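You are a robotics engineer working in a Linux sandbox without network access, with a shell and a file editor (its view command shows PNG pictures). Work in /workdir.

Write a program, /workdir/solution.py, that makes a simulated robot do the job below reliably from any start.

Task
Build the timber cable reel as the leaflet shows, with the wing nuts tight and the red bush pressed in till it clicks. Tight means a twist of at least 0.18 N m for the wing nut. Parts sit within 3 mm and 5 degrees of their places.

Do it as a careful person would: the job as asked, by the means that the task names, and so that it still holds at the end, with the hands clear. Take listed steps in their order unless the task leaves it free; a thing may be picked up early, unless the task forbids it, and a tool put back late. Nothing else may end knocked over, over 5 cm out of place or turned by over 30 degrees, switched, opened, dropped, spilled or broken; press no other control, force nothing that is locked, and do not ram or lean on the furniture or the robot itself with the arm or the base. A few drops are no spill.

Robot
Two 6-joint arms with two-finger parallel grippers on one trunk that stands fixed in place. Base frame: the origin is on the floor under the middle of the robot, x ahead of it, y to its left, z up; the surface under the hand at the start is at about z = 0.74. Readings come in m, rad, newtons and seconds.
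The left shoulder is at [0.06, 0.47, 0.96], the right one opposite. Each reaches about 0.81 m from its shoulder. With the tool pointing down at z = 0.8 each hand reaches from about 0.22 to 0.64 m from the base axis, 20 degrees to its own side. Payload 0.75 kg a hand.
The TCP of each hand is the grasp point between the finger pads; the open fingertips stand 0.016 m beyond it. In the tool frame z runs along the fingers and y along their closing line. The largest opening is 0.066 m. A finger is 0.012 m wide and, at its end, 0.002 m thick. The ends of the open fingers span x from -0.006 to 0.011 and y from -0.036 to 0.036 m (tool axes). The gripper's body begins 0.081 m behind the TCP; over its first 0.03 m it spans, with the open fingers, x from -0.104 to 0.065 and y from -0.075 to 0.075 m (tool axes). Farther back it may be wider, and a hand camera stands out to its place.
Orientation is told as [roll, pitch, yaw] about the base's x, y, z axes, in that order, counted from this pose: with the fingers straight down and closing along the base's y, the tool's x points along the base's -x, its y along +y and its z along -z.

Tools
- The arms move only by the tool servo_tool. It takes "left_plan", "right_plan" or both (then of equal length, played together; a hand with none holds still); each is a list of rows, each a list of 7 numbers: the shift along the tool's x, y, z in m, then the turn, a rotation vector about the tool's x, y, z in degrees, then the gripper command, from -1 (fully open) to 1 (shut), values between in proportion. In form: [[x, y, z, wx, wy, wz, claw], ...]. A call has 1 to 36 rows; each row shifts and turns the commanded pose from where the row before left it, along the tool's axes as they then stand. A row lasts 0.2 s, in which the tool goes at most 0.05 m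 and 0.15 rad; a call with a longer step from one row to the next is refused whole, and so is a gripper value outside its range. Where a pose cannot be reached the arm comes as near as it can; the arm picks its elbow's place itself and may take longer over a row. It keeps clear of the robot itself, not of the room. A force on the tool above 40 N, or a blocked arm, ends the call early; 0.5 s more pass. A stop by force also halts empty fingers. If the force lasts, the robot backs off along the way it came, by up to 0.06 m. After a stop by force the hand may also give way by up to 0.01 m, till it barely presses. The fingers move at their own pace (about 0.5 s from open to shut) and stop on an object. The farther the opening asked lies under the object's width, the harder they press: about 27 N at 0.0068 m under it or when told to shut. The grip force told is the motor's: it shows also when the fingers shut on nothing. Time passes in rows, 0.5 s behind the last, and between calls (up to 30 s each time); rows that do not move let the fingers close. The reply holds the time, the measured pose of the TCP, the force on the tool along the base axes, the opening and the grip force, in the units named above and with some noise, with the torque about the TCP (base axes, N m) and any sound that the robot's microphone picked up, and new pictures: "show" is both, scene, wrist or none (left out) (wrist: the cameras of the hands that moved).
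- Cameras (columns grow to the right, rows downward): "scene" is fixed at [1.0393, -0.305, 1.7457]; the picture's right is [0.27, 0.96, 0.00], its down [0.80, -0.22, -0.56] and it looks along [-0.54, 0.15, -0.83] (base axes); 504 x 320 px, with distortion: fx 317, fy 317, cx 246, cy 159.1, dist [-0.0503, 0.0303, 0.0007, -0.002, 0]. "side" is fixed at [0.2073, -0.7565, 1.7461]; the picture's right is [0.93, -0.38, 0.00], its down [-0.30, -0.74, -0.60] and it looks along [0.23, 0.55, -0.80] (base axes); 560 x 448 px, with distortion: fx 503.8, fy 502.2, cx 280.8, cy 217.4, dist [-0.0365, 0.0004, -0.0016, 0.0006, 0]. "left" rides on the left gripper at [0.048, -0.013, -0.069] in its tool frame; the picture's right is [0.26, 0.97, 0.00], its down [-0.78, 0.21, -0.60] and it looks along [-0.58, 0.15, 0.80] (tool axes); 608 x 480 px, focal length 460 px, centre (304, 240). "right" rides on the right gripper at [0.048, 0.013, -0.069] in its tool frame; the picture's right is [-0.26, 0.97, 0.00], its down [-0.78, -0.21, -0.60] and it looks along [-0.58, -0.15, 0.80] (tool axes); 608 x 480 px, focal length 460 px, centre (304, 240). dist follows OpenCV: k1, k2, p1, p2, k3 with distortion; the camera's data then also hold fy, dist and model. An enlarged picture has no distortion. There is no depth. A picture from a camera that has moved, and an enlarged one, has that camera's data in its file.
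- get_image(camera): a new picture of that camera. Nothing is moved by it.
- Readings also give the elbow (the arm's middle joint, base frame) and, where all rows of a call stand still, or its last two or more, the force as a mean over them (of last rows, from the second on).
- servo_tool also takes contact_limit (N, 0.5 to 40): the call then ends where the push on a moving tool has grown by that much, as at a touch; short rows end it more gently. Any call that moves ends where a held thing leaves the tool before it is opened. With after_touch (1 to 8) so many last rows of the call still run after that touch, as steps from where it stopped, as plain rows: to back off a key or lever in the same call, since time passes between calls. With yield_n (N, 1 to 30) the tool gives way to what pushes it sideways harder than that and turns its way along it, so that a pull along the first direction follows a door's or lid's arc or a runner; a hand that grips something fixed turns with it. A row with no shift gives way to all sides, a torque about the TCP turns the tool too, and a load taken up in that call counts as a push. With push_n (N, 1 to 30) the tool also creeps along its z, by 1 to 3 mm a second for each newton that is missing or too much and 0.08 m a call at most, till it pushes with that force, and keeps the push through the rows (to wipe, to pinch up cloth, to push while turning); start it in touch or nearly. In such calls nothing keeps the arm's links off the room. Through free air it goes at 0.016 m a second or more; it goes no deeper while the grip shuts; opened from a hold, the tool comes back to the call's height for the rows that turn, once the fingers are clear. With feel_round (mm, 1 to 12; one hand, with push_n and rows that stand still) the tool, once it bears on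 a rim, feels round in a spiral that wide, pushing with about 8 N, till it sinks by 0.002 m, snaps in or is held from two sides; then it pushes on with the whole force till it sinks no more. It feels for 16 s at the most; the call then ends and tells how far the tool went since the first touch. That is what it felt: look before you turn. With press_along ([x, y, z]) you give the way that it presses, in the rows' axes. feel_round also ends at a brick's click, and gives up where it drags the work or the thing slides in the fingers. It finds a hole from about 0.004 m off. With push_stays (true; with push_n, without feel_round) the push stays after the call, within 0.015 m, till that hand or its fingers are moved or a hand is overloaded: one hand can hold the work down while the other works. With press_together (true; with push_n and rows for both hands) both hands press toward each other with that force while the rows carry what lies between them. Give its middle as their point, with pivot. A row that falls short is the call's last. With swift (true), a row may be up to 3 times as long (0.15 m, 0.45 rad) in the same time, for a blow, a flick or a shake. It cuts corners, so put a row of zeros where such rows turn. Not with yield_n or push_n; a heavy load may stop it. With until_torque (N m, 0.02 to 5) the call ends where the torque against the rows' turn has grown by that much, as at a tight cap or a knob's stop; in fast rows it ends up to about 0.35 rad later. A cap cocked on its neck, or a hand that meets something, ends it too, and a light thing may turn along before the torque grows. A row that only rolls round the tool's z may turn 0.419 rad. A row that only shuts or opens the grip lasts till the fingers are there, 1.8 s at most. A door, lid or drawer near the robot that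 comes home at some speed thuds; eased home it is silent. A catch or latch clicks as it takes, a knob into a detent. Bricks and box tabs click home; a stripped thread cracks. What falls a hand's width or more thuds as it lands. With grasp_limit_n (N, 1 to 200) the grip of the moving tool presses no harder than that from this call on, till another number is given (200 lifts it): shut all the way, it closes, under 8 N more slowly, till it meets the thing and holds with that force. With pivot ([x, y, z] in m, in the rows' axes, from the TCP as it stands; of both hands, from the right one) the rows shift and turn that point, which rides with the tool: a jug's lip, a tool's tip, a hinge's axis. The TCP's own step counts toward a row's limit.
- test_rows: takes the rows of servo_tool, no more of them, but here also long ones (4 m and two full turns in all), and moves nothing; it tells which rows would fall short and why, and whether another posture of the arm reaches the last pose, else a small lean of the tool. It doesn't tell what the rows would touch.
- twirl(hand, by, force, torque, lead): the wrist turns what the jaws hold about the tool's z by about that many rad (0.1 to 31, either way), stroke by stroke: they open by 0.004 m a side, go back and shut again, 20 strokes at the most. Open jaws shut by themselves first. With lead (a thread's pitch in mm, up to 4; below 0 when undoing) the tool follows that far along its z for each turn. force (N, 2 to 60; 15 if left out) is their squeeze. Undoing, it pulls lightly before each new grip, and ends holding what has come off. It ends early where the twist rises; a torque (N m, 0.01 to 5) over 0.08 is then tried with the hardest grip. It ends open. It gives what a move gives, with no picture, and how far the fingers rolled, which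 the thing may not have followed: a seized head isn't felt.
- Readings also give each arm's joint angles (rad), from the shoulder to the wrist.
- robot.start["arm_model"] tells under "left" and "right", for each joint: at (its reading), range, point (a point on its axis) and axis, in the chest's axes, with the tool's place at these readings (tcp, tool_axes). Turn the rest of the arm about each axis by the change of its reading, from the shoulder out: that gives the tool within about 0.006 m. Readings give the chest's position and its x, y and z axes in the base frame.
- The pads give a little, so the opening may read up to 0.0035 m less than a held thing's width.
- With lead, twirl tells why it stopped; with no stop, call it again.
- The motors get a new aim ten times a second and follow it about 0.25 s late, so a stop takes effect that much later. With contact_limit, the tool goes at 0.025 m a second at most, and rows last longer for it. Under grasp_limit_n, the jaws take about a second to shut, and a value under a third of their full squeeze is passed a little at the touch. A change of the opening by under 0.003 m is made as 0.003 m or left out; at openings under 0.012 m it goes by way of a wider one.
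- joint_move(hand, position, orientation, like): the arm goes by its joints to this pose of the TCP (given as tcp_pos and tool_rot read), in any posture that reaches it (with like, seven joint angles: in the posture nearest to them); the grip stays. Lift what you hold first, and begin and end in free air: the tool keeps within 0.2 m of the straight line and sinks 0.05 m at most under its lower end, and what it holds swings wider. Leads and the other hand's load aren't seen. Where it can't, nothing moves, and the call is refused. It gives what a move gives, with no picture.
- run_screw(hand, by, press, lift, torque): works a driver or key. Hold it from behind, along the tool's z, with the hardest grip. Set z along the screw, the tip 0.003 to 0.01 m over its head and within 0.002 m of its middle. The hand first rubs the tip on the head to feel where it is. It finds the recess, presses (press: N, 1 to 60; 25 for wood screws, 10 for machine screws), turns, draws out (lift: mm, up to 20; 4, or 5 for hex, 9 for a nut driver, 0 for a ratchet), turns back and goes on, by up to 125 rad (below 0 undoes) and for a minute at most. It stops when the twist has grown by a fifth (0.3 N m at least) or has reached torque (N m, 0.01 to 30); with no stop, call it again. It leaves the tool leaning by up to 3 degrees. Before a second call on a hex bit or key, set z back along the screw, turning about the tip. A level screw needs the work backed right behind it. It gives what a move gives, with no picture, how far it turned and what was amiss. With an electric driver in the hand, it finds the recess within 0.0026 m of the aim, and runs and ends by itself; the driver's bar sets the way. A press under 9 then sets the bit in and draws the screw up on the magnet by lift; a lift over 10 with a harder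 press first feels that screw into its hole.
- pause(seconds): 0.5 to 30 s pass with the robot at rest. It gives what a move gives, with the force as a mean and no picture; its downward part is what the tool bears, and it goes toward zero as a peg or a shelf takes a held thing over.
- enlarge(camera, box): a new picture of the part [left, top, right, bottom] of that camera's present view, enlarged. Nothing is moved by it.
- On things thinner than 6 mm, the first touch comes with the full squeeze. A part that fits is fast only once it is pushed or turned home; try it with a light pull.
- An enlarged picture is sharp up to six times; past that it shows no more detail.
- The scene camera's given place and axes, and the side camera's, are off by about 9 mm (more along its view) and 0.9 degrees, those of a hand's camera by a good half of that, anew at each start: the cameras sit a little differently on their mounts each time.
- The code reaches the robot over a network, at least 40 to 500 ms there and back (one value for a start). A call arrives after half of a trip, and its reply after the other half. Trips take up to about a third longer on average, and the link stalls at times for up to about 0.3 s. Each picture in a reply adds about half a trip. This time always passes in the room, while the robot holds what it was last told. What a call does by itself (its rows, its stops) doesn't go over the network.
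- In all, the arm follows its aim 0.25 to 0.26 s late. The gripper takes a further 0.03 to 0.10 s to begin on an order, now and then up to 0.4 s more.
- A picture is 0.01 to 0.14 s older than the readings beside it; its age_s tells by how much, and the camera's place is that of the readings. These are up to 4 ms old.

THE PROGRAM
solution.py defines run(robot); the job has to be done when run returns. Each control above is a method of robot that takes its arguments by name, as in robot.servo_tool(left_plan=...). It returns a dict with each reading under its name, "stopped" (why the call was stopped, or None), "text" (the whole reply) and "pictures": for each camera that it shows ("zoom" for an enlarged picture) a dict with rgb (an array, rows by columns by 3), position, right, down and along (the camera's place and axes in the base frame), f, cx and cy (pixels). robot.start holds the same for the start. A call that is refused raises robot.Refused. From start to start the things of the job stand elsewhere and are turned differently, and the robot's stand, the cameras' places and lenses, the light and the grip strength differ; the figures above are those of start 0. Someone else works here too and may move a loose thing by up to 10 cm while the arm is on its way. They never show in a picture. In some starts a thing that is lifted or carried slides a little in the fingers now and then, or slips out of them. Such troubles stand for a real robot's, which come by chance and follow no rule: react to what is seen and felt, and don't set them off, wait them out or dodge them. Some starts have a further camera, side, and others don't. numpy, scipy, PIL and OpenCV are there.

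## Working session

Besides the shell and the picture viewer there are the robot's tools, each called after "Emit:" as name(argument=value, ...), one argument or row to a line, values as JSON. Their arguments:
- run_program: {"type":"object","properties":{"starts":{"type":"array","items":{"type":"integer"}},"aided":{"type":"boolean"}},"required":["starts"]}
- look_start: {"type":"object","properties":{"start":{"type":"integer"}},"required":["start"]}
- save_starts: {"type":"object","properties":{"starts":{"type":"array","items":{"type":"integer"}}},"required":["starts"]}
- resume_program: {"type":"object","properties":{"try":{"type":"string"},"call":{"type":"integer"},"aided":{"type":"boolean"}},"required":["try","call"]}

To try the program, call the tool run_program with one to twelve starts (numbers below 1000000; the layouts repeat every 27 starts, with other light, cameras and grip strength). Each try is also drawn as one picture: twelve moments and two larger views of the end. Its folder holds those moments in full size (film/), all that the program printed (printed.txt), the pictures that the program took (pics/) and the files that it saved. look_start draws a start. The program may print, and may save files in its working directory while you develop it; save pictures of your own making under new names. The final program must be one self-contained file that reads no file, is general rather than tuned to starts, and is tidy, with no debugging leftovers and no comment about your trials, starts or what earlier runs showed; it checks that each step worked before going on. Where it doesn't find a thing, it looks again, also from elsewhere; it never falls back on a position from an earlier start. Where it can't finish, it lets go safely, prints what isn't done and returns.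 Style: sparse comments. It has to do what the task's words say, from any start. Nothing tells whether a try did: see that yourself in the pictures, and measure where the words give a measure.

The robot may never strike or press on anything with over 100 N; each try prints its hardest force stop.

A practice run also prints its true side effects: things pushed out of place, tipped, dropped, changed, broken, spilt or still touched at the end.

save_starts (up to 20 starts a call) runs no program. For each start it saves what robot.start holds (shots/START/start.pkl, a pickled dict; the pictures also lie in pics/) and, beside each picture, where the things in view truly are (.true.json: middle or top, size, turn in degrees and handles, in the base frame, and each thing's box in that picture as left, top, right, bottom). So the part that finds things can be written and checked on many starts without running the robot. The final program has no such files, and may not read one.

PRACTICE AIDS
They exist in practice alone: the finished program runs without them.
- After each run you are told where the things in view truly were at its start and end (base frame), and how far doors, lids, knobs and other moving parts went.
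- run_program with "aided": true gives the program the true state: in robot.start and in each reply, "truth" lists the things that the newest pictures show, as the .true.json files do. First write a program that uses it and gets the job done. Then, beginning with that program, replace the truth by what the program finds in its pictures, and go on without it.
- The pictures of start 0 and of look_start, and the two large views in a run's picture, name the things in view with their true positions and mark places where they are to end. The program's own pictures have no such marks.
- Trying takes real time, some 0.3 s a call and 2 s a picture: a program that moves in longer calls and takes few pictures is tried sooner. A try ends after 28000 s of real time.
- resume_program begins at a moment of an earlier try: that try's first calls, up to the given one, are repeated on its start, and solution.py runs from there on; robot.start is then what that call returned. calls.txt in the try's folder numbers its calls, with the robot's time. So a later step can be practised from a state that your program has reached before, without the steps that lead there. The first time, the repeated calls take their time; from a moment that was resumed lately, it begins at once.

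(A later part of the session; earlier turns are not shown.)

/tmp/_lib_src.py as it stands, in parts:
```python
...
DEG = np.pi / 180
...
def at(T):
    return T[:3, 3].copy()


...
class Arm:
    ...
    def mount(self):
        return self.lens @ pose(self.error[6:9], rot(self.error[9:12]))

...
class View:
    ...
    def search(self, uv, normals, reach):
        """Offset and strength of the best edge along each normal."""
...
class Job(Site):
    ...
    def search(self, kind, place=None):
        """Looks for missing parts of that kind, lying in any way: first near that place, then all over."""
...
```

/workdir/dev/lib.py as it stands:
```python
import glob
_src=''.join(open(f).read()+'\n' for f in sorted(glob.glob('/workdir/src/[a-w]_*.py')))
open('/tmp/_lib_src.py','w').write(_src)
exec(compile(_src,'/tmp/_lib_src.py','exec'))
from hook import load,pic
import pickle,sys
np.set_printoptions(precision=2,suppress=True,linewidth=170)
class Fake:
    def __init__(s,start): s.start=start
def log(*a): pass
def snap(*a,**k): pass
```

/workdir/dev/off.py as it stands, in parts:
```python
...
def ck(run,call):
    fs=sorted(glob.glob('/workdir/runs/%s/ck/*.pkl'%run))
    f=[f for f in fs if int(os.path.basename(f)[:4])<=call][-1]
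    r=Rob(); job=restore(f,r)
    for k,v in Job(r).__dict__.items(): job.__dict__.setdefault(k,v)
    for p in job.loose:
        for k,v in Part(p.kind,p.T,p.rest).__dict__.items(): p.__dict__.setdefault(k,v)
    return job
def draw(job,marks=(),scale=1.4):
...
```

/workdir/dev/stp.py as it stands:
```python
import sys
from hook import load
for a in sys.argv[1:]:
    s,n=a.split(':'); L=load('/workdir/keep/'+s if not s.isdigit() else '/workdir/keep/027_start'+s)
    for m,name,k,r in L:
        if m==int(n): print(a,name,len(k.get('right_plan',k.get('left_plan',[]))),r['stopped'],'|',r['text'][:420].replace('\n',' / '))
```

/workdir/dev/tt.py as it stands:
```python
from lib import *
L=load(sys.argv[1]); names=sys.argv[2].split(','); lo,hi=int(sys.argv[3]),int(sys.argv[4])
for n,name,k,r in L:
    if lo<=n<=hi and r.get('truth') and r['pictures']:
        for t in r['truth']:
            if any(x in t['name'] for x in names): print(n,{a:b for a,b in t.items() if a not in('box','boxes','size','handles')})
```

```bash
cd /workdir; cat > dev/np.py <<'E'
import sys,re,glob
for d in sorted(glob.glob(sys.argv[1])):
    cur=None; out=[]
    for l in open(d+'/dbg.txt'):
        w=l.split()
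        if len(w)<3: continue
        if w[2]=='===': cur=None
        if w[2]=='pick':
            cur=None
            if sys.argv[2] in l: cur=[d[-2:],w[0],w[3][0],re.search(r'\[(.*?)\]',l).group(0).replace(' ','_'),'t'+re.search(r'tilt (\d+)',l).group(1)]; out.append(cur)
        elif cur is not None:
            if w[2]=='see' and not any(c.startswith('grip') for c in cur): cur.append('see '+' '.join(l.split(sys.argv[2])[1].split()))
            if w[2]=='grip': cur.append('grip '+w[3]+' '+' '.join(l.split('[')[1].split()[:3]))
            if w[2]=='held' and not any(c.startswith('held') for c in cur): cur.append('held '+' '.join(l.split('[')[2].split()))
            if w[2]=='TROUBLE': cur.append('!!! '+l.split('(')[1][:22]); cur=None
    for c in out[:int(sys.argv[3])]:
        if len(sys.argv)<5 or c[4]!='t0' or '!!!' in c[-1]: print(*c)
E
python3 dev/np.py 'keep/027*' 'wing nut' 11 x | cut -c1-190
```

```text
57 34 r [404.6_-79.8_748._] t90 see 0.85 134 [ 0.1 -0. 0.8 11.1 -4.8 -11.4] grip 32.5 -0.7 -0.7 -0.7 held 0.4 0. 0.1 1.7 0. 1.1]
57 619 r [_396.7_-718.4__748._] t60 see 0.59 134 [ -0.8 -0.2 -3.7 -23. 77.5 -16.9] grip 32.5 1.1 -0.2 -0.4 held 1.2 0.3 2.3 -29.6 408.3 73.1]
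57 724 l [439.6_201.8_756._] t45 see 0.87 148 [-2.3 -0.1 1.1 -3.9 7. 3.1] grip 32.5 -0.6 0. -0.4 held -0.2 0.1 0.1 -8.5 0.5 -12.6]
57 829 l [529.3_328.4_748._] t75 see 0.72 114 [ 1.2 0.2 2.7 160.5 -51.6 3.5] grip 32.5 1.3 -0.2 1.1 held 0.8 0.4 -0.2 -25.2 0.3 13.2]
57 926 l [612.4_302.9_748._] t60 see 0.8 140 [ 2.6 0.8 2. -8. -24.3 106.1] grip 32.5 -0.7 -0.7 -0.3 held -0.1 0.1 0. -6.3 0.5 -3.6]
58 48 r [_359.8_-274.8__748._] t90 see 0.83 134 [ 0.8 0.2 1.6 14.3 -2.5 -38.9] grip 32.5 -0.1 -0.9 -0.7 held -1.1 0.1 -0.6 18.3 0.2 -2.8]
58 770 r [_397.6_-696.6__748._] t60 see 0.87 115 [ -3.4 -1.3 0.6 0.3 -350.6 14.2] grip 31.9 0. 1.2 0. held 1.8 0.1 8.1 23.4 89. -49.5]
58 866 l [369.7__89.9_756._] t60 see 0.91 140 [ -2. 1.8 0. -6.4 2.5 -10.1] grip 32.5 1. 0.4 0.6 held -0.4 -0.1 0.3 5.2 0.8 11.3]
58 964 l [676.__161.8_748._] t60 see 0.83 85 [ 1.8 -1.5 0.4 -14.9 -1.6 -21.9] grip 31.6 0.6 -0.4 -0.8 !!! 'the wing nut was lost
58 978 r [_336.7_-163.2__862._] t90 see 0.26 95 [ 8.5 -11.1 2.2 -93.6 339.2 202.7] see 0.34 19 [ 20.5 -15.4 -4.9 31.9 -178.5 -165.5] !!! 'the wing nut was lost
58 981 r [_333.1_-137.2__862._] t75 see 0.07 115 [ -11.1 0.1 0.2 -190.8 59.4 244.7] see 0.36 39 [ -24.2 -3.4 5.2 308.8 -107.1 285. ] !!! 'the wing nut was lost
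58 985 r [_310.4_-146.5__862._] t60 see 0.14 119 [ -11. -6.2 4.6 60.2 164.6 -121.8] see 0.48 30 [-13.1 -16.5 4.6 184.5 334.7 175.3] !!! 'the wing nut was lost
58 988 r [_342.6_-164.7__862._] t90 see 0.08 87 [ -11.4 1. -4.4 151.5 92.9 -120.6] see 0.26 94 [ -26.4 -19.4 -4.5 15.6 47.9 -199.4] !!! 'the wing nut was lost
58 991 r [_328.__-141.2__862._] t60 see 0.15 137 [ -4. 0. 4.6 164.3 -157.5 -65.6] see 0.24 112 [ -21.5 -7. 4.1 -108.7 165.4 -236. ] !!! 'the wing nut was lost
60 653 l [343.1_137.2_756._] t60 see 0.84 134 [ 0.1 1. 1.8 -30.7 31.9 -54. ] grip 32.5 -0.1 0.6 0.9 held 0.2 0.1 -0.1 -1.3 -0.2 -4.5]
60 755 l [318.5_248.4_756._] t60 see 0.8 130 [ 0.4 1.6 1.4 10.9 -15.5 -51.9] grip 32.5 -1.6 -0.7 -1. !!! 'the wing nut was lost
60 878 r [394.9_-89.1_854._] t0 see 0.85 133 [-0.8 -0.2 3.6 1. 0.5 4.4] grip 32.5 0.2 0.4 -0.1 !!! 'the right arm was sto
60 895 l [340.5_415.4_748._] t105 see 0.84 134 [ -0.2 0.3 1.8 -23.3 -37.2 17.1] grip 32.5 0.6 1.1 0.3 held 0.4 0. -0. -22. 0.4 -1.7]
60 914 r [311.6_-29.4_862._] t45 see 0.42 148 [ 5.4 -2.1 0.6 -23.8 45.3 175. ] see 0.42 150 [ 20.1 2.4 0.1 132. 48.7 75.5] !!! 'the wing nut was lost
60 918 l [303.9___4.1_748._] t45 see 0.92 146 [ 1. 2. -0.7 133.1 329. 10.4] grip 31.9 2.7 -1.4 0.7 !!! 'the wing nut was lost
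60 931 l [291.3___0.9_748._] t115 see 0.9 125 [ 0.7 0.3 -0.4 272.8 -222.4 9.5] grip 16.0 0.3 0.3 -1.5 held -4.4 -0.3 12.4 -67.9 326. -12.8]
60 951 r [291.2_-26.1_862._] t60 see 0.11 121 [ -3.2 5.2 -3.6 -261.1 235.5 -245.8] see 0.19 124 [ -19.7 -22. -1.9 -276.6 217.5 -202.2] !!! 'the wing nut was lost
65 46 r [630.2_-77.2_748._] t90 see 0.91 124 [ 0.5 0.3 0.6 7.3 4.7 11.3] grip 9.3 -0.3 -0.4 -1.1 held 4.6 -0.1 1. 0.2 -1.3 -3.2]
65 659 r [_413.9_-691.9__748._] t60 see 0.93 144 [ 0.7 0.5 0.8 -353.1 4.8 -0.3] grip 32.3 -0.6 -0.2 0.8 held 0.4 0.1 0.3 10.7 -0.2 -2.7]
65 760 l [399.9_257.3_756._] t60 see 0.84 139 [ -5.2 1.5 -1.5 334.7 139.7 165.9] grip 32.0 1. -0.1 -0.3 held -0.1 -0.1 0.1 32.5 -0. -9.4]
65 861 l [418.__400.4_748._] t60 see 0.82 140 [ 3.8 -1.8 0.1 11.9 -4.6 -32.1] grip 32.5 0.7 -0.4 0.8 held 0.7 -0.1 0.5 5.1 -0.1 -10. ]
65 968 l [663.5_313.8_748._] t120 see 0.86 129 [ 4.3 0.3 -0. 10.6 -19.6 17.6] grip 0.0 0.7 -1.3 -2.7 !!! 'the fingers missed th
65 979 l [667.8_314.__748._] t135 see 0.16 139 [ -8.3 -2.3 2.1 -169.4 312.7 165.3] see 0.24 102 [ -24.5 17.3 -0.1 -43.2 164.4 -111. ] !!! 'the wing nut was lost
65 983 l [661.1_322.4_740._] t15 see 0.68 140 [ 0.2 0.2 -2.7 2.3 -3.7 -15.4] grip 32.5 -0.1 0.2 -0.7 held 0.1 -0.1 0.4 -1.8 -0.3 9. ]
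67 636 l [330.5_219.9_756._] t75 see 0.92 134 [-1.6 1. 0.8 -4.5 -5.7 4.9] grip 32.4 0.6 0. 0.5 held -0. -0. -0.1 -2.6 0.4 -1.2]
67 744 l [658.__230.9_748._] t120 see 0.92 132 [ 2.2 1.6 -0.5 -2.5 0.3 -23.1] grip 32.4 1.6 -0.1 2.2 held 0.7 -0. 0.1 -9.4 -0. -21.4]
67 765 r [321.7_-63.3_862._] t60 see 0.85 136 [ 1.7 1.2 0.5 -238.4 246.5 8.7] grip 32.4 -0.3 2. 0.9 held 0.4 -0.1 0.5 14.9 -103.4 -6. ]
67 859 l [423.8_381.6_748._] t60 see 0.05 111 [ -5.6 -7.3 6.6 12.4 -0.1 104.8] see 0.11 135 [ 24.8 -22.3 3.4 -330.2 -231. -250.1] !!! 'the wing nut was lost
67 863 l [348.4_440.4_748._] t60 see 0.83 134 [ 1.4 -0.9 1. -0.8 -1.9 4.4] grip 32.4 -0.2 0.6 -1.1 held 0.1 -0. 0. -1.4 -0.1 4.9]
67 967 l [495.7_375.1_748._] t60 see 0.91 136 [ 1.5 -0.1 -0.2 328. 120.4 3.4] grip 32.1 1. 0.4 0.2 !!! 'the left hand finds n
67 984 l [500.7_401.7_748._] t60 see 0.86 138 [ 0.2 4.8 0. -352.9 16.7 -97.2] grip 32.1 0.9 -0.1 -0.3 held -1. -0.1 -0.4 -74.9 -2.1 91.8]
69 575 l [383.1_125.9_748._] t90 see 0.74 122 [ -0.2 -0.9 3.2 4.2 9.3 -17.1] grip 9.5 -0.1 -0.7 -0.2 held 0. 0.2 -0.4 -0.3 -0.1 0.7]
69 594 l [277.8___2.2_748._] t60 see 0.87 139 [ -2.3 1. 0.3 -102.3 -337.9 -62.4] grip 32.5 0.7 0.6 0.9 !!! 'the wing nut was lost
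69 604 r [292.8__13.1_748._] t90 see 0.89 133 [ 1.5 -0.8 -0.8 52.9 339.6 -14.6] grip 32.5 0.4 -0.2 -1. held 0.2 0.1 0.7 3.6 0.2 -2.2]
69 623 r [_308.2_-165.4__862._] t45 see 0.5 142 [ -2.9 2. -1.5 -25.4 216. -82.1] grip 7.0 0. -1.9 1.4 !!! 'the fingers missed th
69 632 r [_305.1_-162.6__862._] t60 see 0.59 51 [ -5.4 -9.9 -5.1 -59. 262.1 292.4] grip 21.7 1.5 0. 2.2 !!! 'the fingers missed th
69 639 r [_299.6_-171.3__862._] t30 see 0.96 137 [ 1.1 -0.1 0.2 86.5 -372. 60.4] grip 32.5 0.3 -0.2 0.1 held 0.2 0. 0.3 -5.8 -0.5 1.1]
69 737 r [510.3__70.8_748._] t90 see 0.83 131 [ -1.9 -1.1 -0.3 -72.2 309. 1.1] grip 9.2 0.4 0.6 -0.6 held 1.5 0.1 0.6 0.1 -0.5 1.1]
69 752 r [_311.9_-128.6__862._] t60 see 0.93 117 [ -0.3 1. 0.3 333. 85.2 15. ] grip 32.5 0.1 -0.7 0.7 held -0.3 -0. -0.2 20.2 0.1 -2.5]
69 842 l [329.5_260.5_756._] t60 see 0.71 130 [-1.3 0.4 3.6 79.2 50.3 43. ] grip 32.5 -0.4 1.6 1.6 held 0.9 -0. -1.9 8.6 -101.8 3.4]
70 551 r [376.8__65.__748._] t60 see 0.8 139 [ -0.3 -0.9 0.1 7. -23. 7.2] grip 32.4 -0.3 0.7 -0.5 held -0.3 0. 0.2 1.8 0.7 9.3]
70 654 l [429.7__57.6_748._] t90 see 0.79 113 [ 0.3 0.3 -0.8 23. 22.9 38.6] grip 9.4 0.7 0.8 -0.9 held -0.2 -0.1 0.5 0.2 0.3 0. ]
70 669 l [276.5__16.2_748._] t60 see 0.68 134 [ 2.5 -2.6 -0.9 30. 20. 58.9] grip 0.0 0.4 1.7 -0.4 !!! 'the fingers missed th
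70 679 l [279.1__13.7_748._] t60 see 0.16 140 [ -1.7 -10.9 -2.5 -251.8 -266.8 255.1] see 0.19 124 [ -28.8 7.2 -3.1 -137.4 -112.4 -165.9] !!! 'the wing nut was lost
70 754 l [602.1_101.2_748._] t90 see 0.81 129 [ 0.1 4.9 -0.3 -170.8 -51.6 102.6] grip 9.2 0. -0.2 -0.2 held -2.8 0.2 -1.6 -0.8 -0.5 1.4]
70 773 r [341.9_-81.9_862._] t45 see 0.38 140 [ -3.1 0.9 -0.6 -184.9 4.4 -6.6] see 0.37 140 [ -4. 1.3 -0.1 -189. -12.3 -10.3] !!! 'the wing nut was lost
70 777 r [_374.1_-117.7__862._] t90 see 0.15 115 [ -13.2 -4.2 6.2 -152.6 85.4 62. ] see 0.17 70 [ -14.7 -8.8 -4.3 5.8 20.5 -198.5] !!! 'the wing nut was lost
70 780 r [_356.2_-107.2__862._] t75 see 0.17 118 [ -10.1 7.5 1.7 203.9 -49.5 -230.4] see 0.48 54 [ -22.2 -10.7 -4.1 -311.5 109.6 170.1] !!! 'the wing nut was lost
70 783 r [_362.7_-107.9__862._] t75 see 0.16 124 [ -8.5 -9.5 6.9 -165.7 76.7 160. ] see 0.44 16 [ -23.2 8. -6.5 -159.8 19. 70.1] !!! 'the wing nut was lost
72 586 r [273.3_-74.6_748._] t90 see 0.79 124 [ 1. 1.1 2.9 38.4 14. -12.4] grip 32.5 -0.6 0.4 0.8 held 0.4 -0.1 -0.4 -24. -0.3 2.5]
72 602 r [_342.2_-198.2__862._] t45 see 0.92 139 [ -2.6 0.8 1.2 -2.4 -348.6 4.3] grip 32.2 -0.1 -0.4 0.5 held 0.6 -0. 0. 13.1 -0. -17.4]
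72 700 l [323.1__-4.9_756._] t45 see 0.86 147 [ -2. 4.5 0. 4.8 7.9 -49.4] grip 32.5 -0.2 1.5 -0.9 held -0.1 -0. 0. 15.2 -0.5 13.8]
72 800 l [396.2_261.__748._] t60 see 0.87 140 [ 2.5 0.4 2.9 4.1 1.2 -3.8] grip 32.5 0.5 -1. 0.5 held 1.1 0.2 -0. -0.9 -0.2 -9. ]
72 906 l [430.7_300.9_748._] t60 see 0.8 134 [-1.3 -1.3 3.1 11.6 24.2 4. ] grip 32.5 -1.4 0.7 1. held 0.4 0.3 -0.4 5.1 -0.2 -15.4]
74 617 l [300.4_214.__756._] t60 see 0.81 134 [ 1.2 -1.8 1.9 14.7 -30.9 -0. ] grip 32.5 1.3 -0.2 -0.4 held 0.6 0.1 -0.1 -30.9 0.2 39.3]
74 712 l [597.9_147.1_748._] t60 see 0.86 137 [ 1. 0.6 2.6 -5.9 -14.3 6.2] grip 32.5 1. 0.8 -0.6 held -0.3 0.1 -0.3 12.3 -0.3 23.3]
74 813 l [233.__359.9_748._] t60 see 0.78 134 [ 0.6 1.9 2.3 -10.4 5.8 -14.3] grip 32.5 -0.5 -0.1 -0.2 held 0.4 0.2 -0. 15. -0.4 -11.6]
74 911 l [363.2_367.1_748._] t60 see 0.84 135 [ 0.4 -1.2 2.4 4.5 -19.9 22.5] grip 32.5 1.2 0.1 -0. held -0.2 0.1 -0.2 -5.1 0.5 -9.3]
```

```bash
cd /workdir/dev; cat > sm.py <<'E'
import sys,glob,cv2,numpy as np
ims=[]
for a in sys.argv[2:]:
    s,n=a.split(':')
    for f in sorted(glob.glob(f'/workdir/keep/{sys.argv[1]}_start{s}/snaps/{int(n.split("_")[0]):04d}_{n.split("_")[1] if "_" in n else "*"}.jpg')):
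        i=cv2.imread(f); cv2.putText(i,s,(5,50),0,.8,(0,255,255),2); ims.append(i)
n=len(ims); c=1 if n==1 else 2 if n<=4 else 3
if n>1: ims=[cv2.resize(i,None,fx=.8 if n<=4 else .6,fy=.8 if n<=4 else .6,interpolation=cv2.INTER_AREA) for i in ims]
while len(ims)%c: ims.append(ims[0]*0)
cv2.imwrite('/workdir/v/a.png',np.vstack([np.hstack(ims[i:i+c]) for i in range(0,len(ims),c)]))
E
grep -h "see wing" ../keep/027_start69/dbg.txt | awk '$1>620 && $1<645' | cut -c1-40;  grep -h "see wing" ../keep/027_start70/dbg.txt | awk '$1>770 && $1<777' | cut -c1-40; grep -h "see wing" ../keep/027_start65/dbg.txt | awk '$1>966 && $1<975' | cut -c1-40; python3 sm.py 027 69:624 69:625 70:774 70:775 70:670 65:969 65:970 58:966 60:757
```

```text
624 1193   see wing nut 0.5 142 [ -2.9  
633 1208   see wing nut 0.59 51 [ -5.4  
640 1220   see wing nut 0.96 137 [   1.1
775 1450   see wing nut 0.38 140 [  -3.1
776 1451   see wing nut 0.37 140 [  -4. 
967 1728   see wing nut 0.83 128 [-1.1 -
968 1732   see wing nut 0.57 156 [-0.7 -
970 1741   see wing nut 0.86 129 [  4.3 
```

View /workdir/v/a.png

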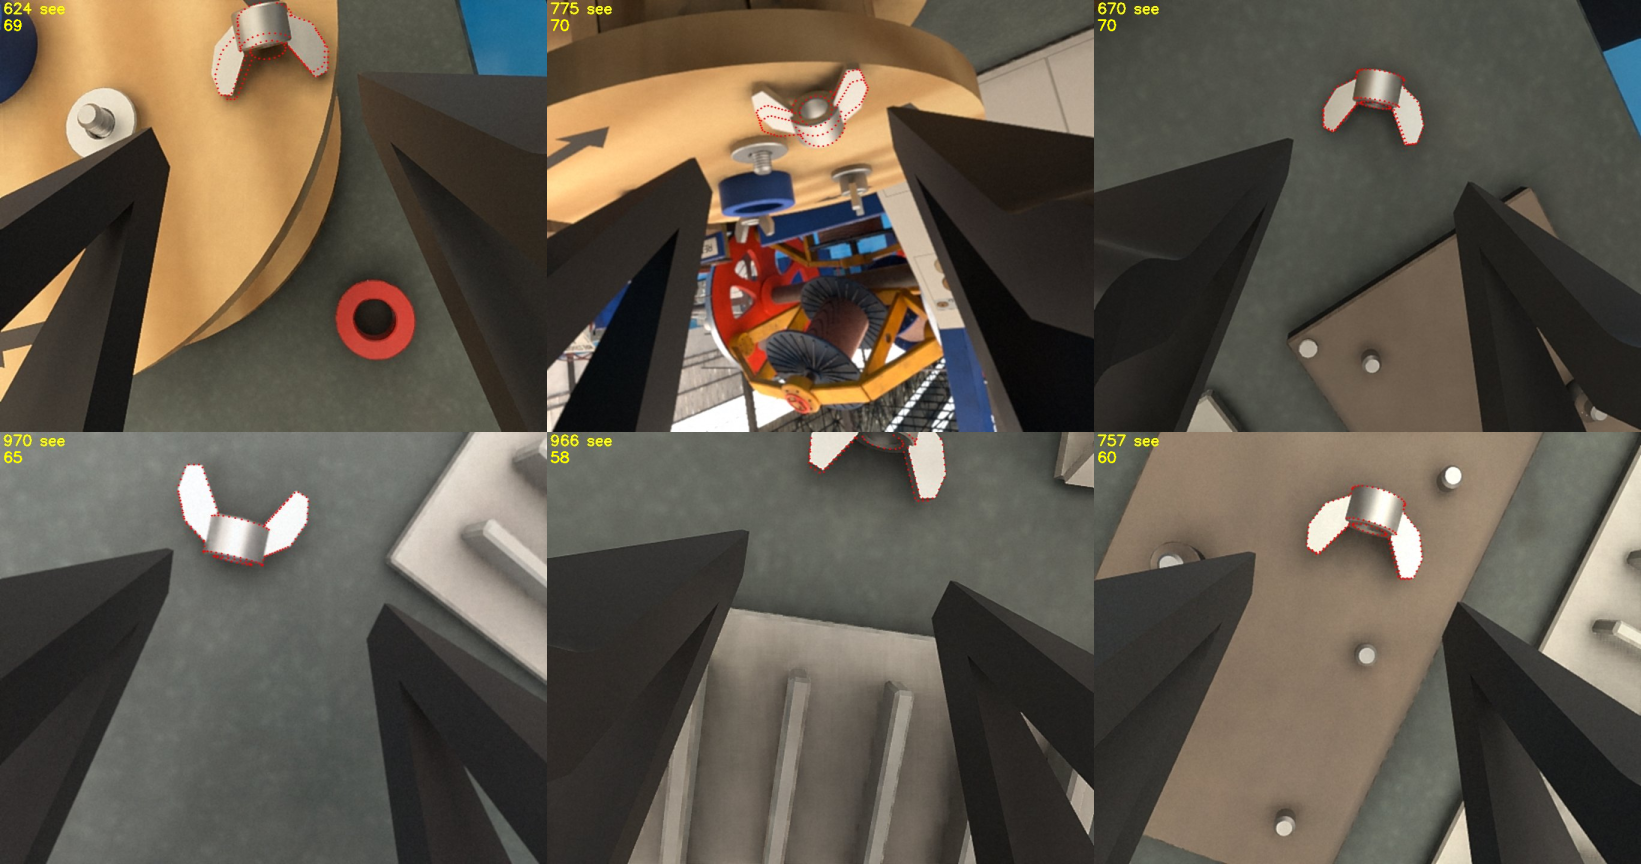

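```bash
cd /workdir/dev; sed -i 's/\[:420\]/[-760:]/' stp.py; python3 stp.py 60:424 65:477 65:478; cd ..; show(){ echo "== $1"; awk -v a=$2 -v b=$3 '$1>=a && $1<=b' keep/027_start$1/dbg.txt | cut -c1-150 | grep -v "settle\|  dip\|supported"; }; show 61 500 514 | head -20; show 74 520 600; show 72 296 308; show 67 974 984; show 70 395 410; show 65 561 565
```

```text
60:424 servo_tool 17 None | : 0.0281 / left_grasp_force: 0.0 / left_joint angles: [-0.182, -0.524, 0.0, 2.176, 0.019, 1.511, -0.442] / left_elbow: [-0.0371, 0.4518, 1.25] / right_tcp_pos: [0.2637, 0.0382, 0.9799] / right_tool_rot: [0.051, 0.271, 2.646] / right_contact_force: [2.7, 8.6, -2.5] / right_wrist_torque: [0.2, -0.15, 0.07] / right_width: 0.0151 / right_grasp_force: 33.1 / right_joint angles: [1.281, 0.946, 0.0, 0.337, -0.274, 1.953, -1.449] / right_elbow: [0.139, -0.2032, 1.087] / right hand out of reach, approached as far as the arm can: row 6 (row 6: joint 3 at its end (1 is at the shoulder); short by 0.019 m and 0.052 rad) / right joints allow a turn about the tool's z of: [4.538, -1.571] / chest position: [0.0002, 0.0001, 0.9598] / chest axes: [[1.0, 0.0, 0.0], [0.0, 1.0, 0.0], [0.0, 0.0, 1.0]]
65:477 servo_tool 4 None | 277] / left_tool_rot: [0.004, 0.066, -0.319] / left_contact_force: [2.7, 0.6, -0.3] / left_wrist_torque: [0.06, -0.05, -0.01] / left_width: 0.0659 / left_grasp_force: 0.1 / left_joint angles: [-0.157, -0.51, 0.0, 2.161, -0.035, 1.548, -0.476] / left_elbow: [-0.0331, 0.4549, 1.2509] / right_tcp_pos: [0.6315, -0.4696, 0.7963] / right_tool_rot: [0.009, 0.005, 0.074] / right_contact_force: [14.4, 0.1, -10.8] / right_wrist_torque: [-0.05, -0.24, -0.01] / right_width: 0.0397 / right_grasp_force: 32.8 / right_joint angles: [-0.003, 0.99, 0.0, 0.848, 0.009, 1.311, -0.08] / right_elbow: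 [0.3431, -0.4709, 1.075] / right joints allow a turn about the tool's z of: [3.142, -2.967] / chest position: [0.0, 0.0001, 0.9599] / chest axes: [[1.0, 0.0, -0.0001], [0.0, 1.0, 0.0001], [0.0001, -0.0001, 1.0]]
65:478 servo_tool 19 stopped in row 9 (right hand): the force on the tool passed its limit at 40 N (the readings are from after the stop); the commanded pose is now the measured one | 0, 2.161, -0.033, 1.548, -0.478] / left_elbow: [-0.0331, 0.4549, 1.2509] / right_tcp_pos: [0.6104, -0.4199, 0.8861] / right_tool_rot: [0.005, 0.065, 0.059] / right_contact_force: [-10.4, -2.6, -5.5] / right_wrist_torque: [0.18, -0.17, -0.01] / right_width: 0.0397 / right_grasp_force: 33.1 / right_joint angles: [0.087, 0.864, 0.0, 0.787, 0.007, 1.555, 0.028] / right_elbow: [0.3261, -0.446, 1.1098] / right joints allow a turn about the tool's z of: [2.967, -2.967] / chest position: [0.0, 0.0001, 0.9599] / chest axes: [[1.0, 0.0, -0.0001], [0.0, 1.0, 0.0002], [0.0001, -0.0002, 1.0]] / stops so far: 1, the hardest at 40 N / stopped in row 9 (right hand): the force on the tool passed its limit at 40 N (the readings are from after the stop); the commanded pose is now the measured one
== 61
501 914   reel 0.81 187 [-0.1 -0.   0.3 -1.  -0.5  7.1]
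501 914   see washer 0.94 70 [ 0.5 -0.7 -2.  -0.1  0.8 -0. ]
501 914   sits washer [-0.  -0.8 -0.5 -0.1  0.8 -0. ]
501 914 === step 13 cpu 68 pics 110
501 914 fetch washer inf
501 914 shift washer [('left', 1.82)]
501 914 pick left washer [272.4 222.9 756. ] tilt 0 q [-0.9  0.4  2.2  0.   0.6  0.1]
503 922   see washer 0.8 79 [ 0.9  0.2 -0.5 -0.4 -0.6 -0. ]
511 931   grip 22.0 30.7 [ 0.4 -1.  -0.9  3.9  0.9  1.9]
512 932 set left [280. -24. 740.] q [-1.1  0.9  1.1  0.   1.1 -1.2]
513 935   held [0.72, 0.68, 0.71, 0.72, 0.66] 58 [-0.2  0.2 -0.4 -0.  -0.1 -0. ]
513 935 TROUBLE Trouble('the washer has turned in the fingers')
513 935 TROUBLE Trouble('there is no room to set the washer down')
513 935 TROUBLE Trouble('there is no room to set the washer down')
513 935 TROUBLE Trouble('there is no room to set the washer down')
513 935 TROUBLE Trouble('there is no room to set the washer down')
513 935 TROUBLE Trouble('there is no room to set the washer down')
513 935 TROUBLE Trouble('there is no room to set the washer down')
513 935 TROUBLE Trouble('there is no room to set the washer down')
== 74
560 1058 TROUBLE Trouble('a washer cannot be found')
560 1058 === step 13 cpu 92 pics 151
583 1120   found washer 0.38 [226.4 275.5 750. ] 0 True
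583 1120 === step 13 cpu 98 pics 170
583 1120 fetch washer inf
583 1120 shift washer [('left', 1.48)]
583 1120 pick left washer [226.4 275.5 748. ] tilt 30 q [-0.8  0.5  2.1 -0.1  1.1 -0.1]
584 1124   see washer 0.89 76 [ 2.4 -3.6  6.8  0.2 -1.6  0. ]
588 1128   touch 7.0 [-0.1  1.7 -1.6  7.1  8.4  8.6]
589 1129   grip 21.3 33.0 [-0.1  1.7 -1.6  7.1  8.4  8.6]
590 1130 set left [280. -20. 854.] q [-0.9  0.9  0.9 -0.5  1.6 -1.1]
591 1133   held [1.0, 0.98, 0.98, 0.96, 0.93] 46 [-0.6  0.2 -0.5  0.1  0.1  0.1]
596 1138   touch 3.0 [ 0.5  0.5  0.9 -1.8  5.1  7.9]
598 1141 === step 13 cpu 99 pics 172
598 1141 fetch washer 0.01
598 1141 pick right washer [280.5 -19.5 854. ] tilt 0 q [ 1.1  0.6  1.3  0.1  1.2 -0.2]
600 1149   see washer 0.98 70 [ 1.8 -0.2 -1.3  0.5  1.3  0. ]
== 72
304 579   grip 15.4 33.3 [  0.1  -1.    1.4 -11.8   0.2  -8.3]
304 579 TROUBLE Trouble('the left hand cannot go straight there')
304 579 set left [518. 326. 740.] q [-0.3  0.8  1.1  0.   1.5 -0. ]
306 588   held [0.2, 0.5, 0.29, 0.38, 0.44] 206 [-3.   0.4 -2.1 -1.5 -5.6 -5.8]
== 67
975 2059   touch 7.0 [  1.    0.4   0.2 -11.2   4.2  -4.1]
976 2060   grip 32.1 33.0 [  1.    0.4   0.2 -11.2   4.2  -4.1]
977 2062 set left [322. -82. 854.] q None
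977 2062 TROUBLE Trouble('the left hand finds no free way')
977 2062 set left [503.5 400.  748. ] q [-0.1  1.1  0.9 -0.2  1.7 -0. ]
978 2065   held [0.28, 0.59, 0.57, 0.52, 0.48] 111 [  1.7  -0.1   4.3 -44.4  60.8  78.3]
982 2071   touch 7.0 [-2.7  1.9 -3.1 -3.5 11.8  5.2]
984 2074 === step 17 cpu 116 pics 183
984 2074 fetch wing nut inf
984 2074 shift wing nut [('left', 2.51), ('left', 3.82)]
984 2074 pick left wing nut [500.7 401.7 748. ] tilt 60 q [-0.1  1.1  0.9 -0.1  1.7 -0.1]
== 70
395 772   reel 0.84 195 [ 0.9  2.5 -0.8 -0.  -6.3 -2.3]
395 772 === step 10 cpu 61 pics 94
395 772 fetch washer inf
395 772 shift washer [('right', 0.14), ('left', 1.07)]
395 772 pick right washer [274.2  97.  756. ] tilt 15 q [ 1.2  1.   1.  -0.   0.9  0.2]
397 781   see washer 0.91 80 [-0.4 -1.5 -2.   0.3  0.6  0. ]
406 790   grip 0.0 25.9 [ 1.8  3.   3.1  0.4 -2.4 -3.7]
406 790 TROUBLE Trouble('the fingers missed the washer')
408 792 === step 10 cpu 62 pics 95
408 792 fetch washer inf
408 792 shift washer [('right', 0.6), ('left', 1.07)]
408 792 pick right washer [271.6 158.1 756. ] tilt 30 q [ 1.2  1.   0.9  0.3  0.7 -0.6]
409 795   see washer 0.95 81 [ 1.5 -2.  -2.1  0.7  0.4  0. ]
== 65
561 1019 set right [ 290. -142.  854.] q [ 0.8  0.1  2.2  0.7  0.6 -1.4]
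562 1022   width 0.0
562 1022 TROUBLE Lost('the washer was lost from sight')
563 1025   found washer 0.67 [318.  -71.1 856. ] 0 True
563 1025   found washer 0.66 [331.7 210.5 750. ] 0 False
563 1025   found washer 0.58 [337.2 228.2 750. ] 0 True
563 1025 === step 11 cpu 77 pics 125
563 1025 fetch washer 0.0
563 1025 pick right washer [318.  -71.1 854. ] tilt 0 q [ 1.   0.5  1.4  0.   1.1 -0.1]
564 1028   see washer 0.99 71 [ 0.1 -0.3 -1.8  0.7 -0.1 -0. ]
```

```bash
cd /workdir/dev; grep -E "found (washer|upper)|rack" ../keep/027_start74/dbg.txt | head -12 | cut -c1-100; grep -E "found (washer)|rack" ../keep/027_start65/dbg.txt | head -8 | cut -c1-100; python3 tt.py 027_start65 flange 468 480 | cut -c1-150;python3 tt.py 027_start74 washer 1 30 | cut -c1-150 | head -4; cat off.py; python3 sm.py 027 65:468 65:479 74:584 70:397 61:513 57:98
```

```text
34 116   found upper flange 0.65 [ 396.4 -442.6  755.8] 0 True
34 116   found washer 0.59 [228.5 151.4 758. ] 0 True
34 116   found washer 0.46 [229.  210.9 758. ] 0 True
34 116   found washer 0.37 [226.3  90.5 758. ] 0 True
34 116   found washer 0.91 [224.1  91.2 758. ] 0 False
34 116   found washer 0.6 [224.3 150.7 758. ] 0 False
47 178 rack [436.3 180.  740. ] -0.44673309775559955 -0.20752587679400153
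583 1120   found washer 0.38 [226.4 275.5 750. ] 0 True
35 121   found washer 0.84 [328.   91.1 758. ] 0 True
35 121   found washer 0.84 [329.  150.6 758. ] 0 True
35 121   found washer 0.78 [327.3 212.3 758. ] 0 True
35 121   found washer 0.72 [328.3 271.8 758. ] 0 True
35 121 rack [536.1 178.8 740. ] -1.2891237778990499 -0.2080356381192159
563 1025   found washer 0.67 [318.  -71.1 856. ] 0 True
563 1025   found washer 0.66 [331.7 210.5 750. ] 0 False
563 1025   found washer 0.58 [337.2 228.2 750. ] 0 True
468 {'name': 'lower flange', 'centre': [0.385, -0.16, 0.803], 'yaw': -179.0, 'tilt': 0, 'foot_top_z': [0.74, 0.866]}
468 {'name': 'upper flange', 'centre': [0.631, -0.469, 0.756], 'yaw': -177.0, 'tilt': 0, 'foot_top_z': [0.74, 0.772]}
478 {'name': 'lower flange', 'centre': [0.385, -0.16, 0.803], 'yaw': -179.0, 'tilt': 0, 'foot_top_z': [0.74, 0.866]}
478 {'name': 'upper flange', 'centre': [0.606, -0.421, 0.868], 'yaw': -178.0, 'tilt': 4, 'foot_top_z': [0.843, 0.893]}
479 {'name': 'lower flange', 'centre': [0.385, -0.16, 0.803], 'yaw': -179.0, 'tilt': 0, 'foot_top_z': [0.74, 0.866]}
479 {'name': 'upper flange', 'centre': [0.561, -0.458, 0.785], 'yaw': -179.0, 'tilt': 1, 'foot_top_z': [0.767, 0.802]}
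3 {'name': 'thick washer', 'centre': [0.225, 0.095, 0.758], 'yaw': -90.0, 'tilt': 0, 'foot_top_z': [0.756, 0.76]}
3 {'name': 'thick washer', 'centre': [0.225, 0.155, 0.758], 'yaw': -90.0, 'tilt': 0, 'foot_top_z': [0.756, 0.76]}
3 {'name': 'thick washer', 'centre': [0.225, 0.215, 0.758], 'yaw': -90.0, 'tilt': 0, 'foot_top_z': [0.756, 0.76]}
3 {'name': 'thick washer', 'centre': [0.225, 0.275, 0.758], 'yaw': -90.0, 'tilt': 0, 'foot_top_z': [0.756, 0.76]}
from lib import *
import gzip,os,time
_x=open('/workdir/src/x_dev.py').read()
exec(_x[_x.index('def _ids'):_x.index('class Fake')])
class Rob:
    class Refused(Exception): pass
    def __init__(s): s.start=pickle.load(open('/workdir/shots/0/start.pkl','rb'))
def ck(run,call):
    fs=sorted(glob.glob('/workdir/runs/%s/ck/*.pkl'%run))
    f=[f for f in fs if int(os.path.basename(f)[:4])<=call][-1]
    r=Rob(); job=restore(f,r)
    for k,v in Job(r).__dict__.items(): job.__dict__.setdefault(k,v)
    for p in job.loose:
        for k,v in Part(p.kind,p.T,p.rest).__dict__.items(): p.__dict__.setdefault(k,v)
    return job
def draw(job,marks=(),scale=1.4):
    h=job.heights()
    im=np.zeros(tuple(GRID)+(3,),np.uint8); im[job.top]=(70,110,70)
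    im[h>0]=cv2.applyColorMap(np.clip(np.sqrt(h/0.34)*255,0,255).astype(np.uint8),cv2.COLORMAP_JET)[h>0]
    def px(p): c=cell_of(p); return int(c[1]),int(c[0])
    for a in job.arms:
        for r in (.4,.5,.58): cv2.circle(im,(int((a.base[1]-WORK_LOW[1])/CELL),int((a.base[0]-WORK_LOW[0])/CELL)),int(r/CELL),(200,200,200),1)
    for m in marks: cv2.circle(im,px(m),3,(255,0,255),-1)
    for p in job.loose:
        if p.kind is NUT: cv2.line(im,px(p.middle),px(p.middle+p.T[:3,2]*.03),(255,255,255),1)
    return cv2.resize(im[::-1,::-1],None,fx=scale,fy=scale,interpolation=cv2.INTER_NEAREST)
```

View /workdir/v/a.png

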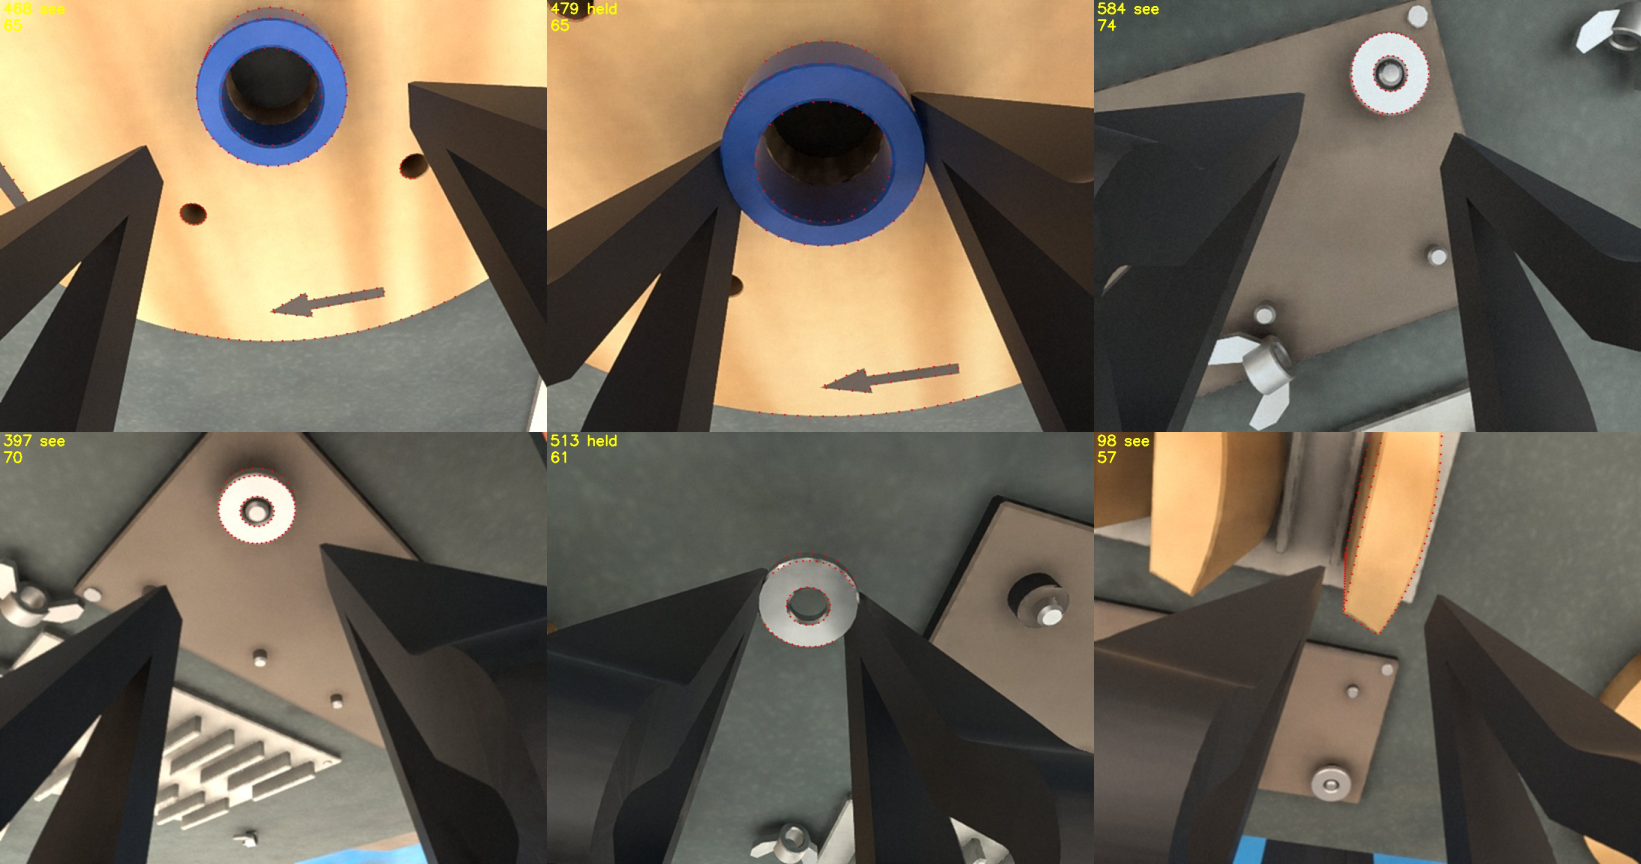

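```bash
cd /workdir/dev; cat > t1.py <<'E'
from off import *
for s in (57,58,60,61,65,67,69,70,72,74):
    job=ck('027_start%d'%s,200)
    m=job.right.mount(); print(s,at(m)*1e3,m[:3,2],job.right.error[:6]/DEG)
job=ck('027_start65',470)
im=draw(job,[np.array([.606,-.421]),np.array([.726,-.421]),np.array([.631,-.469]),np.array([.751,-.469])],1.2)
sc=cv2.imread(sorted(glob.glob('/workdir/keep/027_start65/pics/*scene.png'))[0]); sc=cv2.resize(sc,(im.shape[1],int(sc.shape[0]*im.shape[1]/sc.shape[1])))
cv2.imwrite('../v/a.png',np.vstack([im,sc]))
E
python3 t1.py
```

```text
57 [ 50.49  10.15 -79.48] [-0.58 -0.16  0.8 ] [-0.13 -0.1   0.31  0.08 -1.11  0.86]
58 [ 47.01  11.15 -78.01] [-0.58 -0.16  0.8 ] [ 0.5   0.17 -0.23 -0.81  0.63  2.04]
60 [ 54.96  17.54 -75.81] [-0.58 -0.15  0.8 ] [-0.22  0.15 -0.15  0.75 -0.78  1.44]
61 [ 40.93  13.02 -64.44] [-0.59 -0.16  0.79] [-0.91  0.08  0.07  1.31  2.06 -0.35]
65 [ 42.95   9.54 -68.77] [-0.57 -0.15  0.81] [-0.59 -0.03  0.12 -0.68  0.82  1.63]
67 [ 46.14   7.83 -67.16] [-0.57 -0.16  0.81] [ 1.05 -0.03  0.27 -2.68 -0.46  1.59]
69 [ 38.56  12.43 -65.23] [-0.58 -0.15  0.8 ] [-0.1  -0.1  -0.12  0.6  -0.96 -0.62]
70 [ 45.84  17.02 -68.62] [-0.58 -0.15  0.8 ] [ 0.93  0.09 -0.14 -1.25 -0.89  1.92]
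72 [ 44.95   9.3  -69.35] [-0.58 -0.16  0.8 ] [ 1.1   0.53 -0.42 -4.12 -0.28  1.96]
74 [ 49.74   9.84 -67.81] [-0.58 -0.16  0.8 ] [ 0.6   0.35 -0.02 -3.34  1.16 -0.8 ]
```

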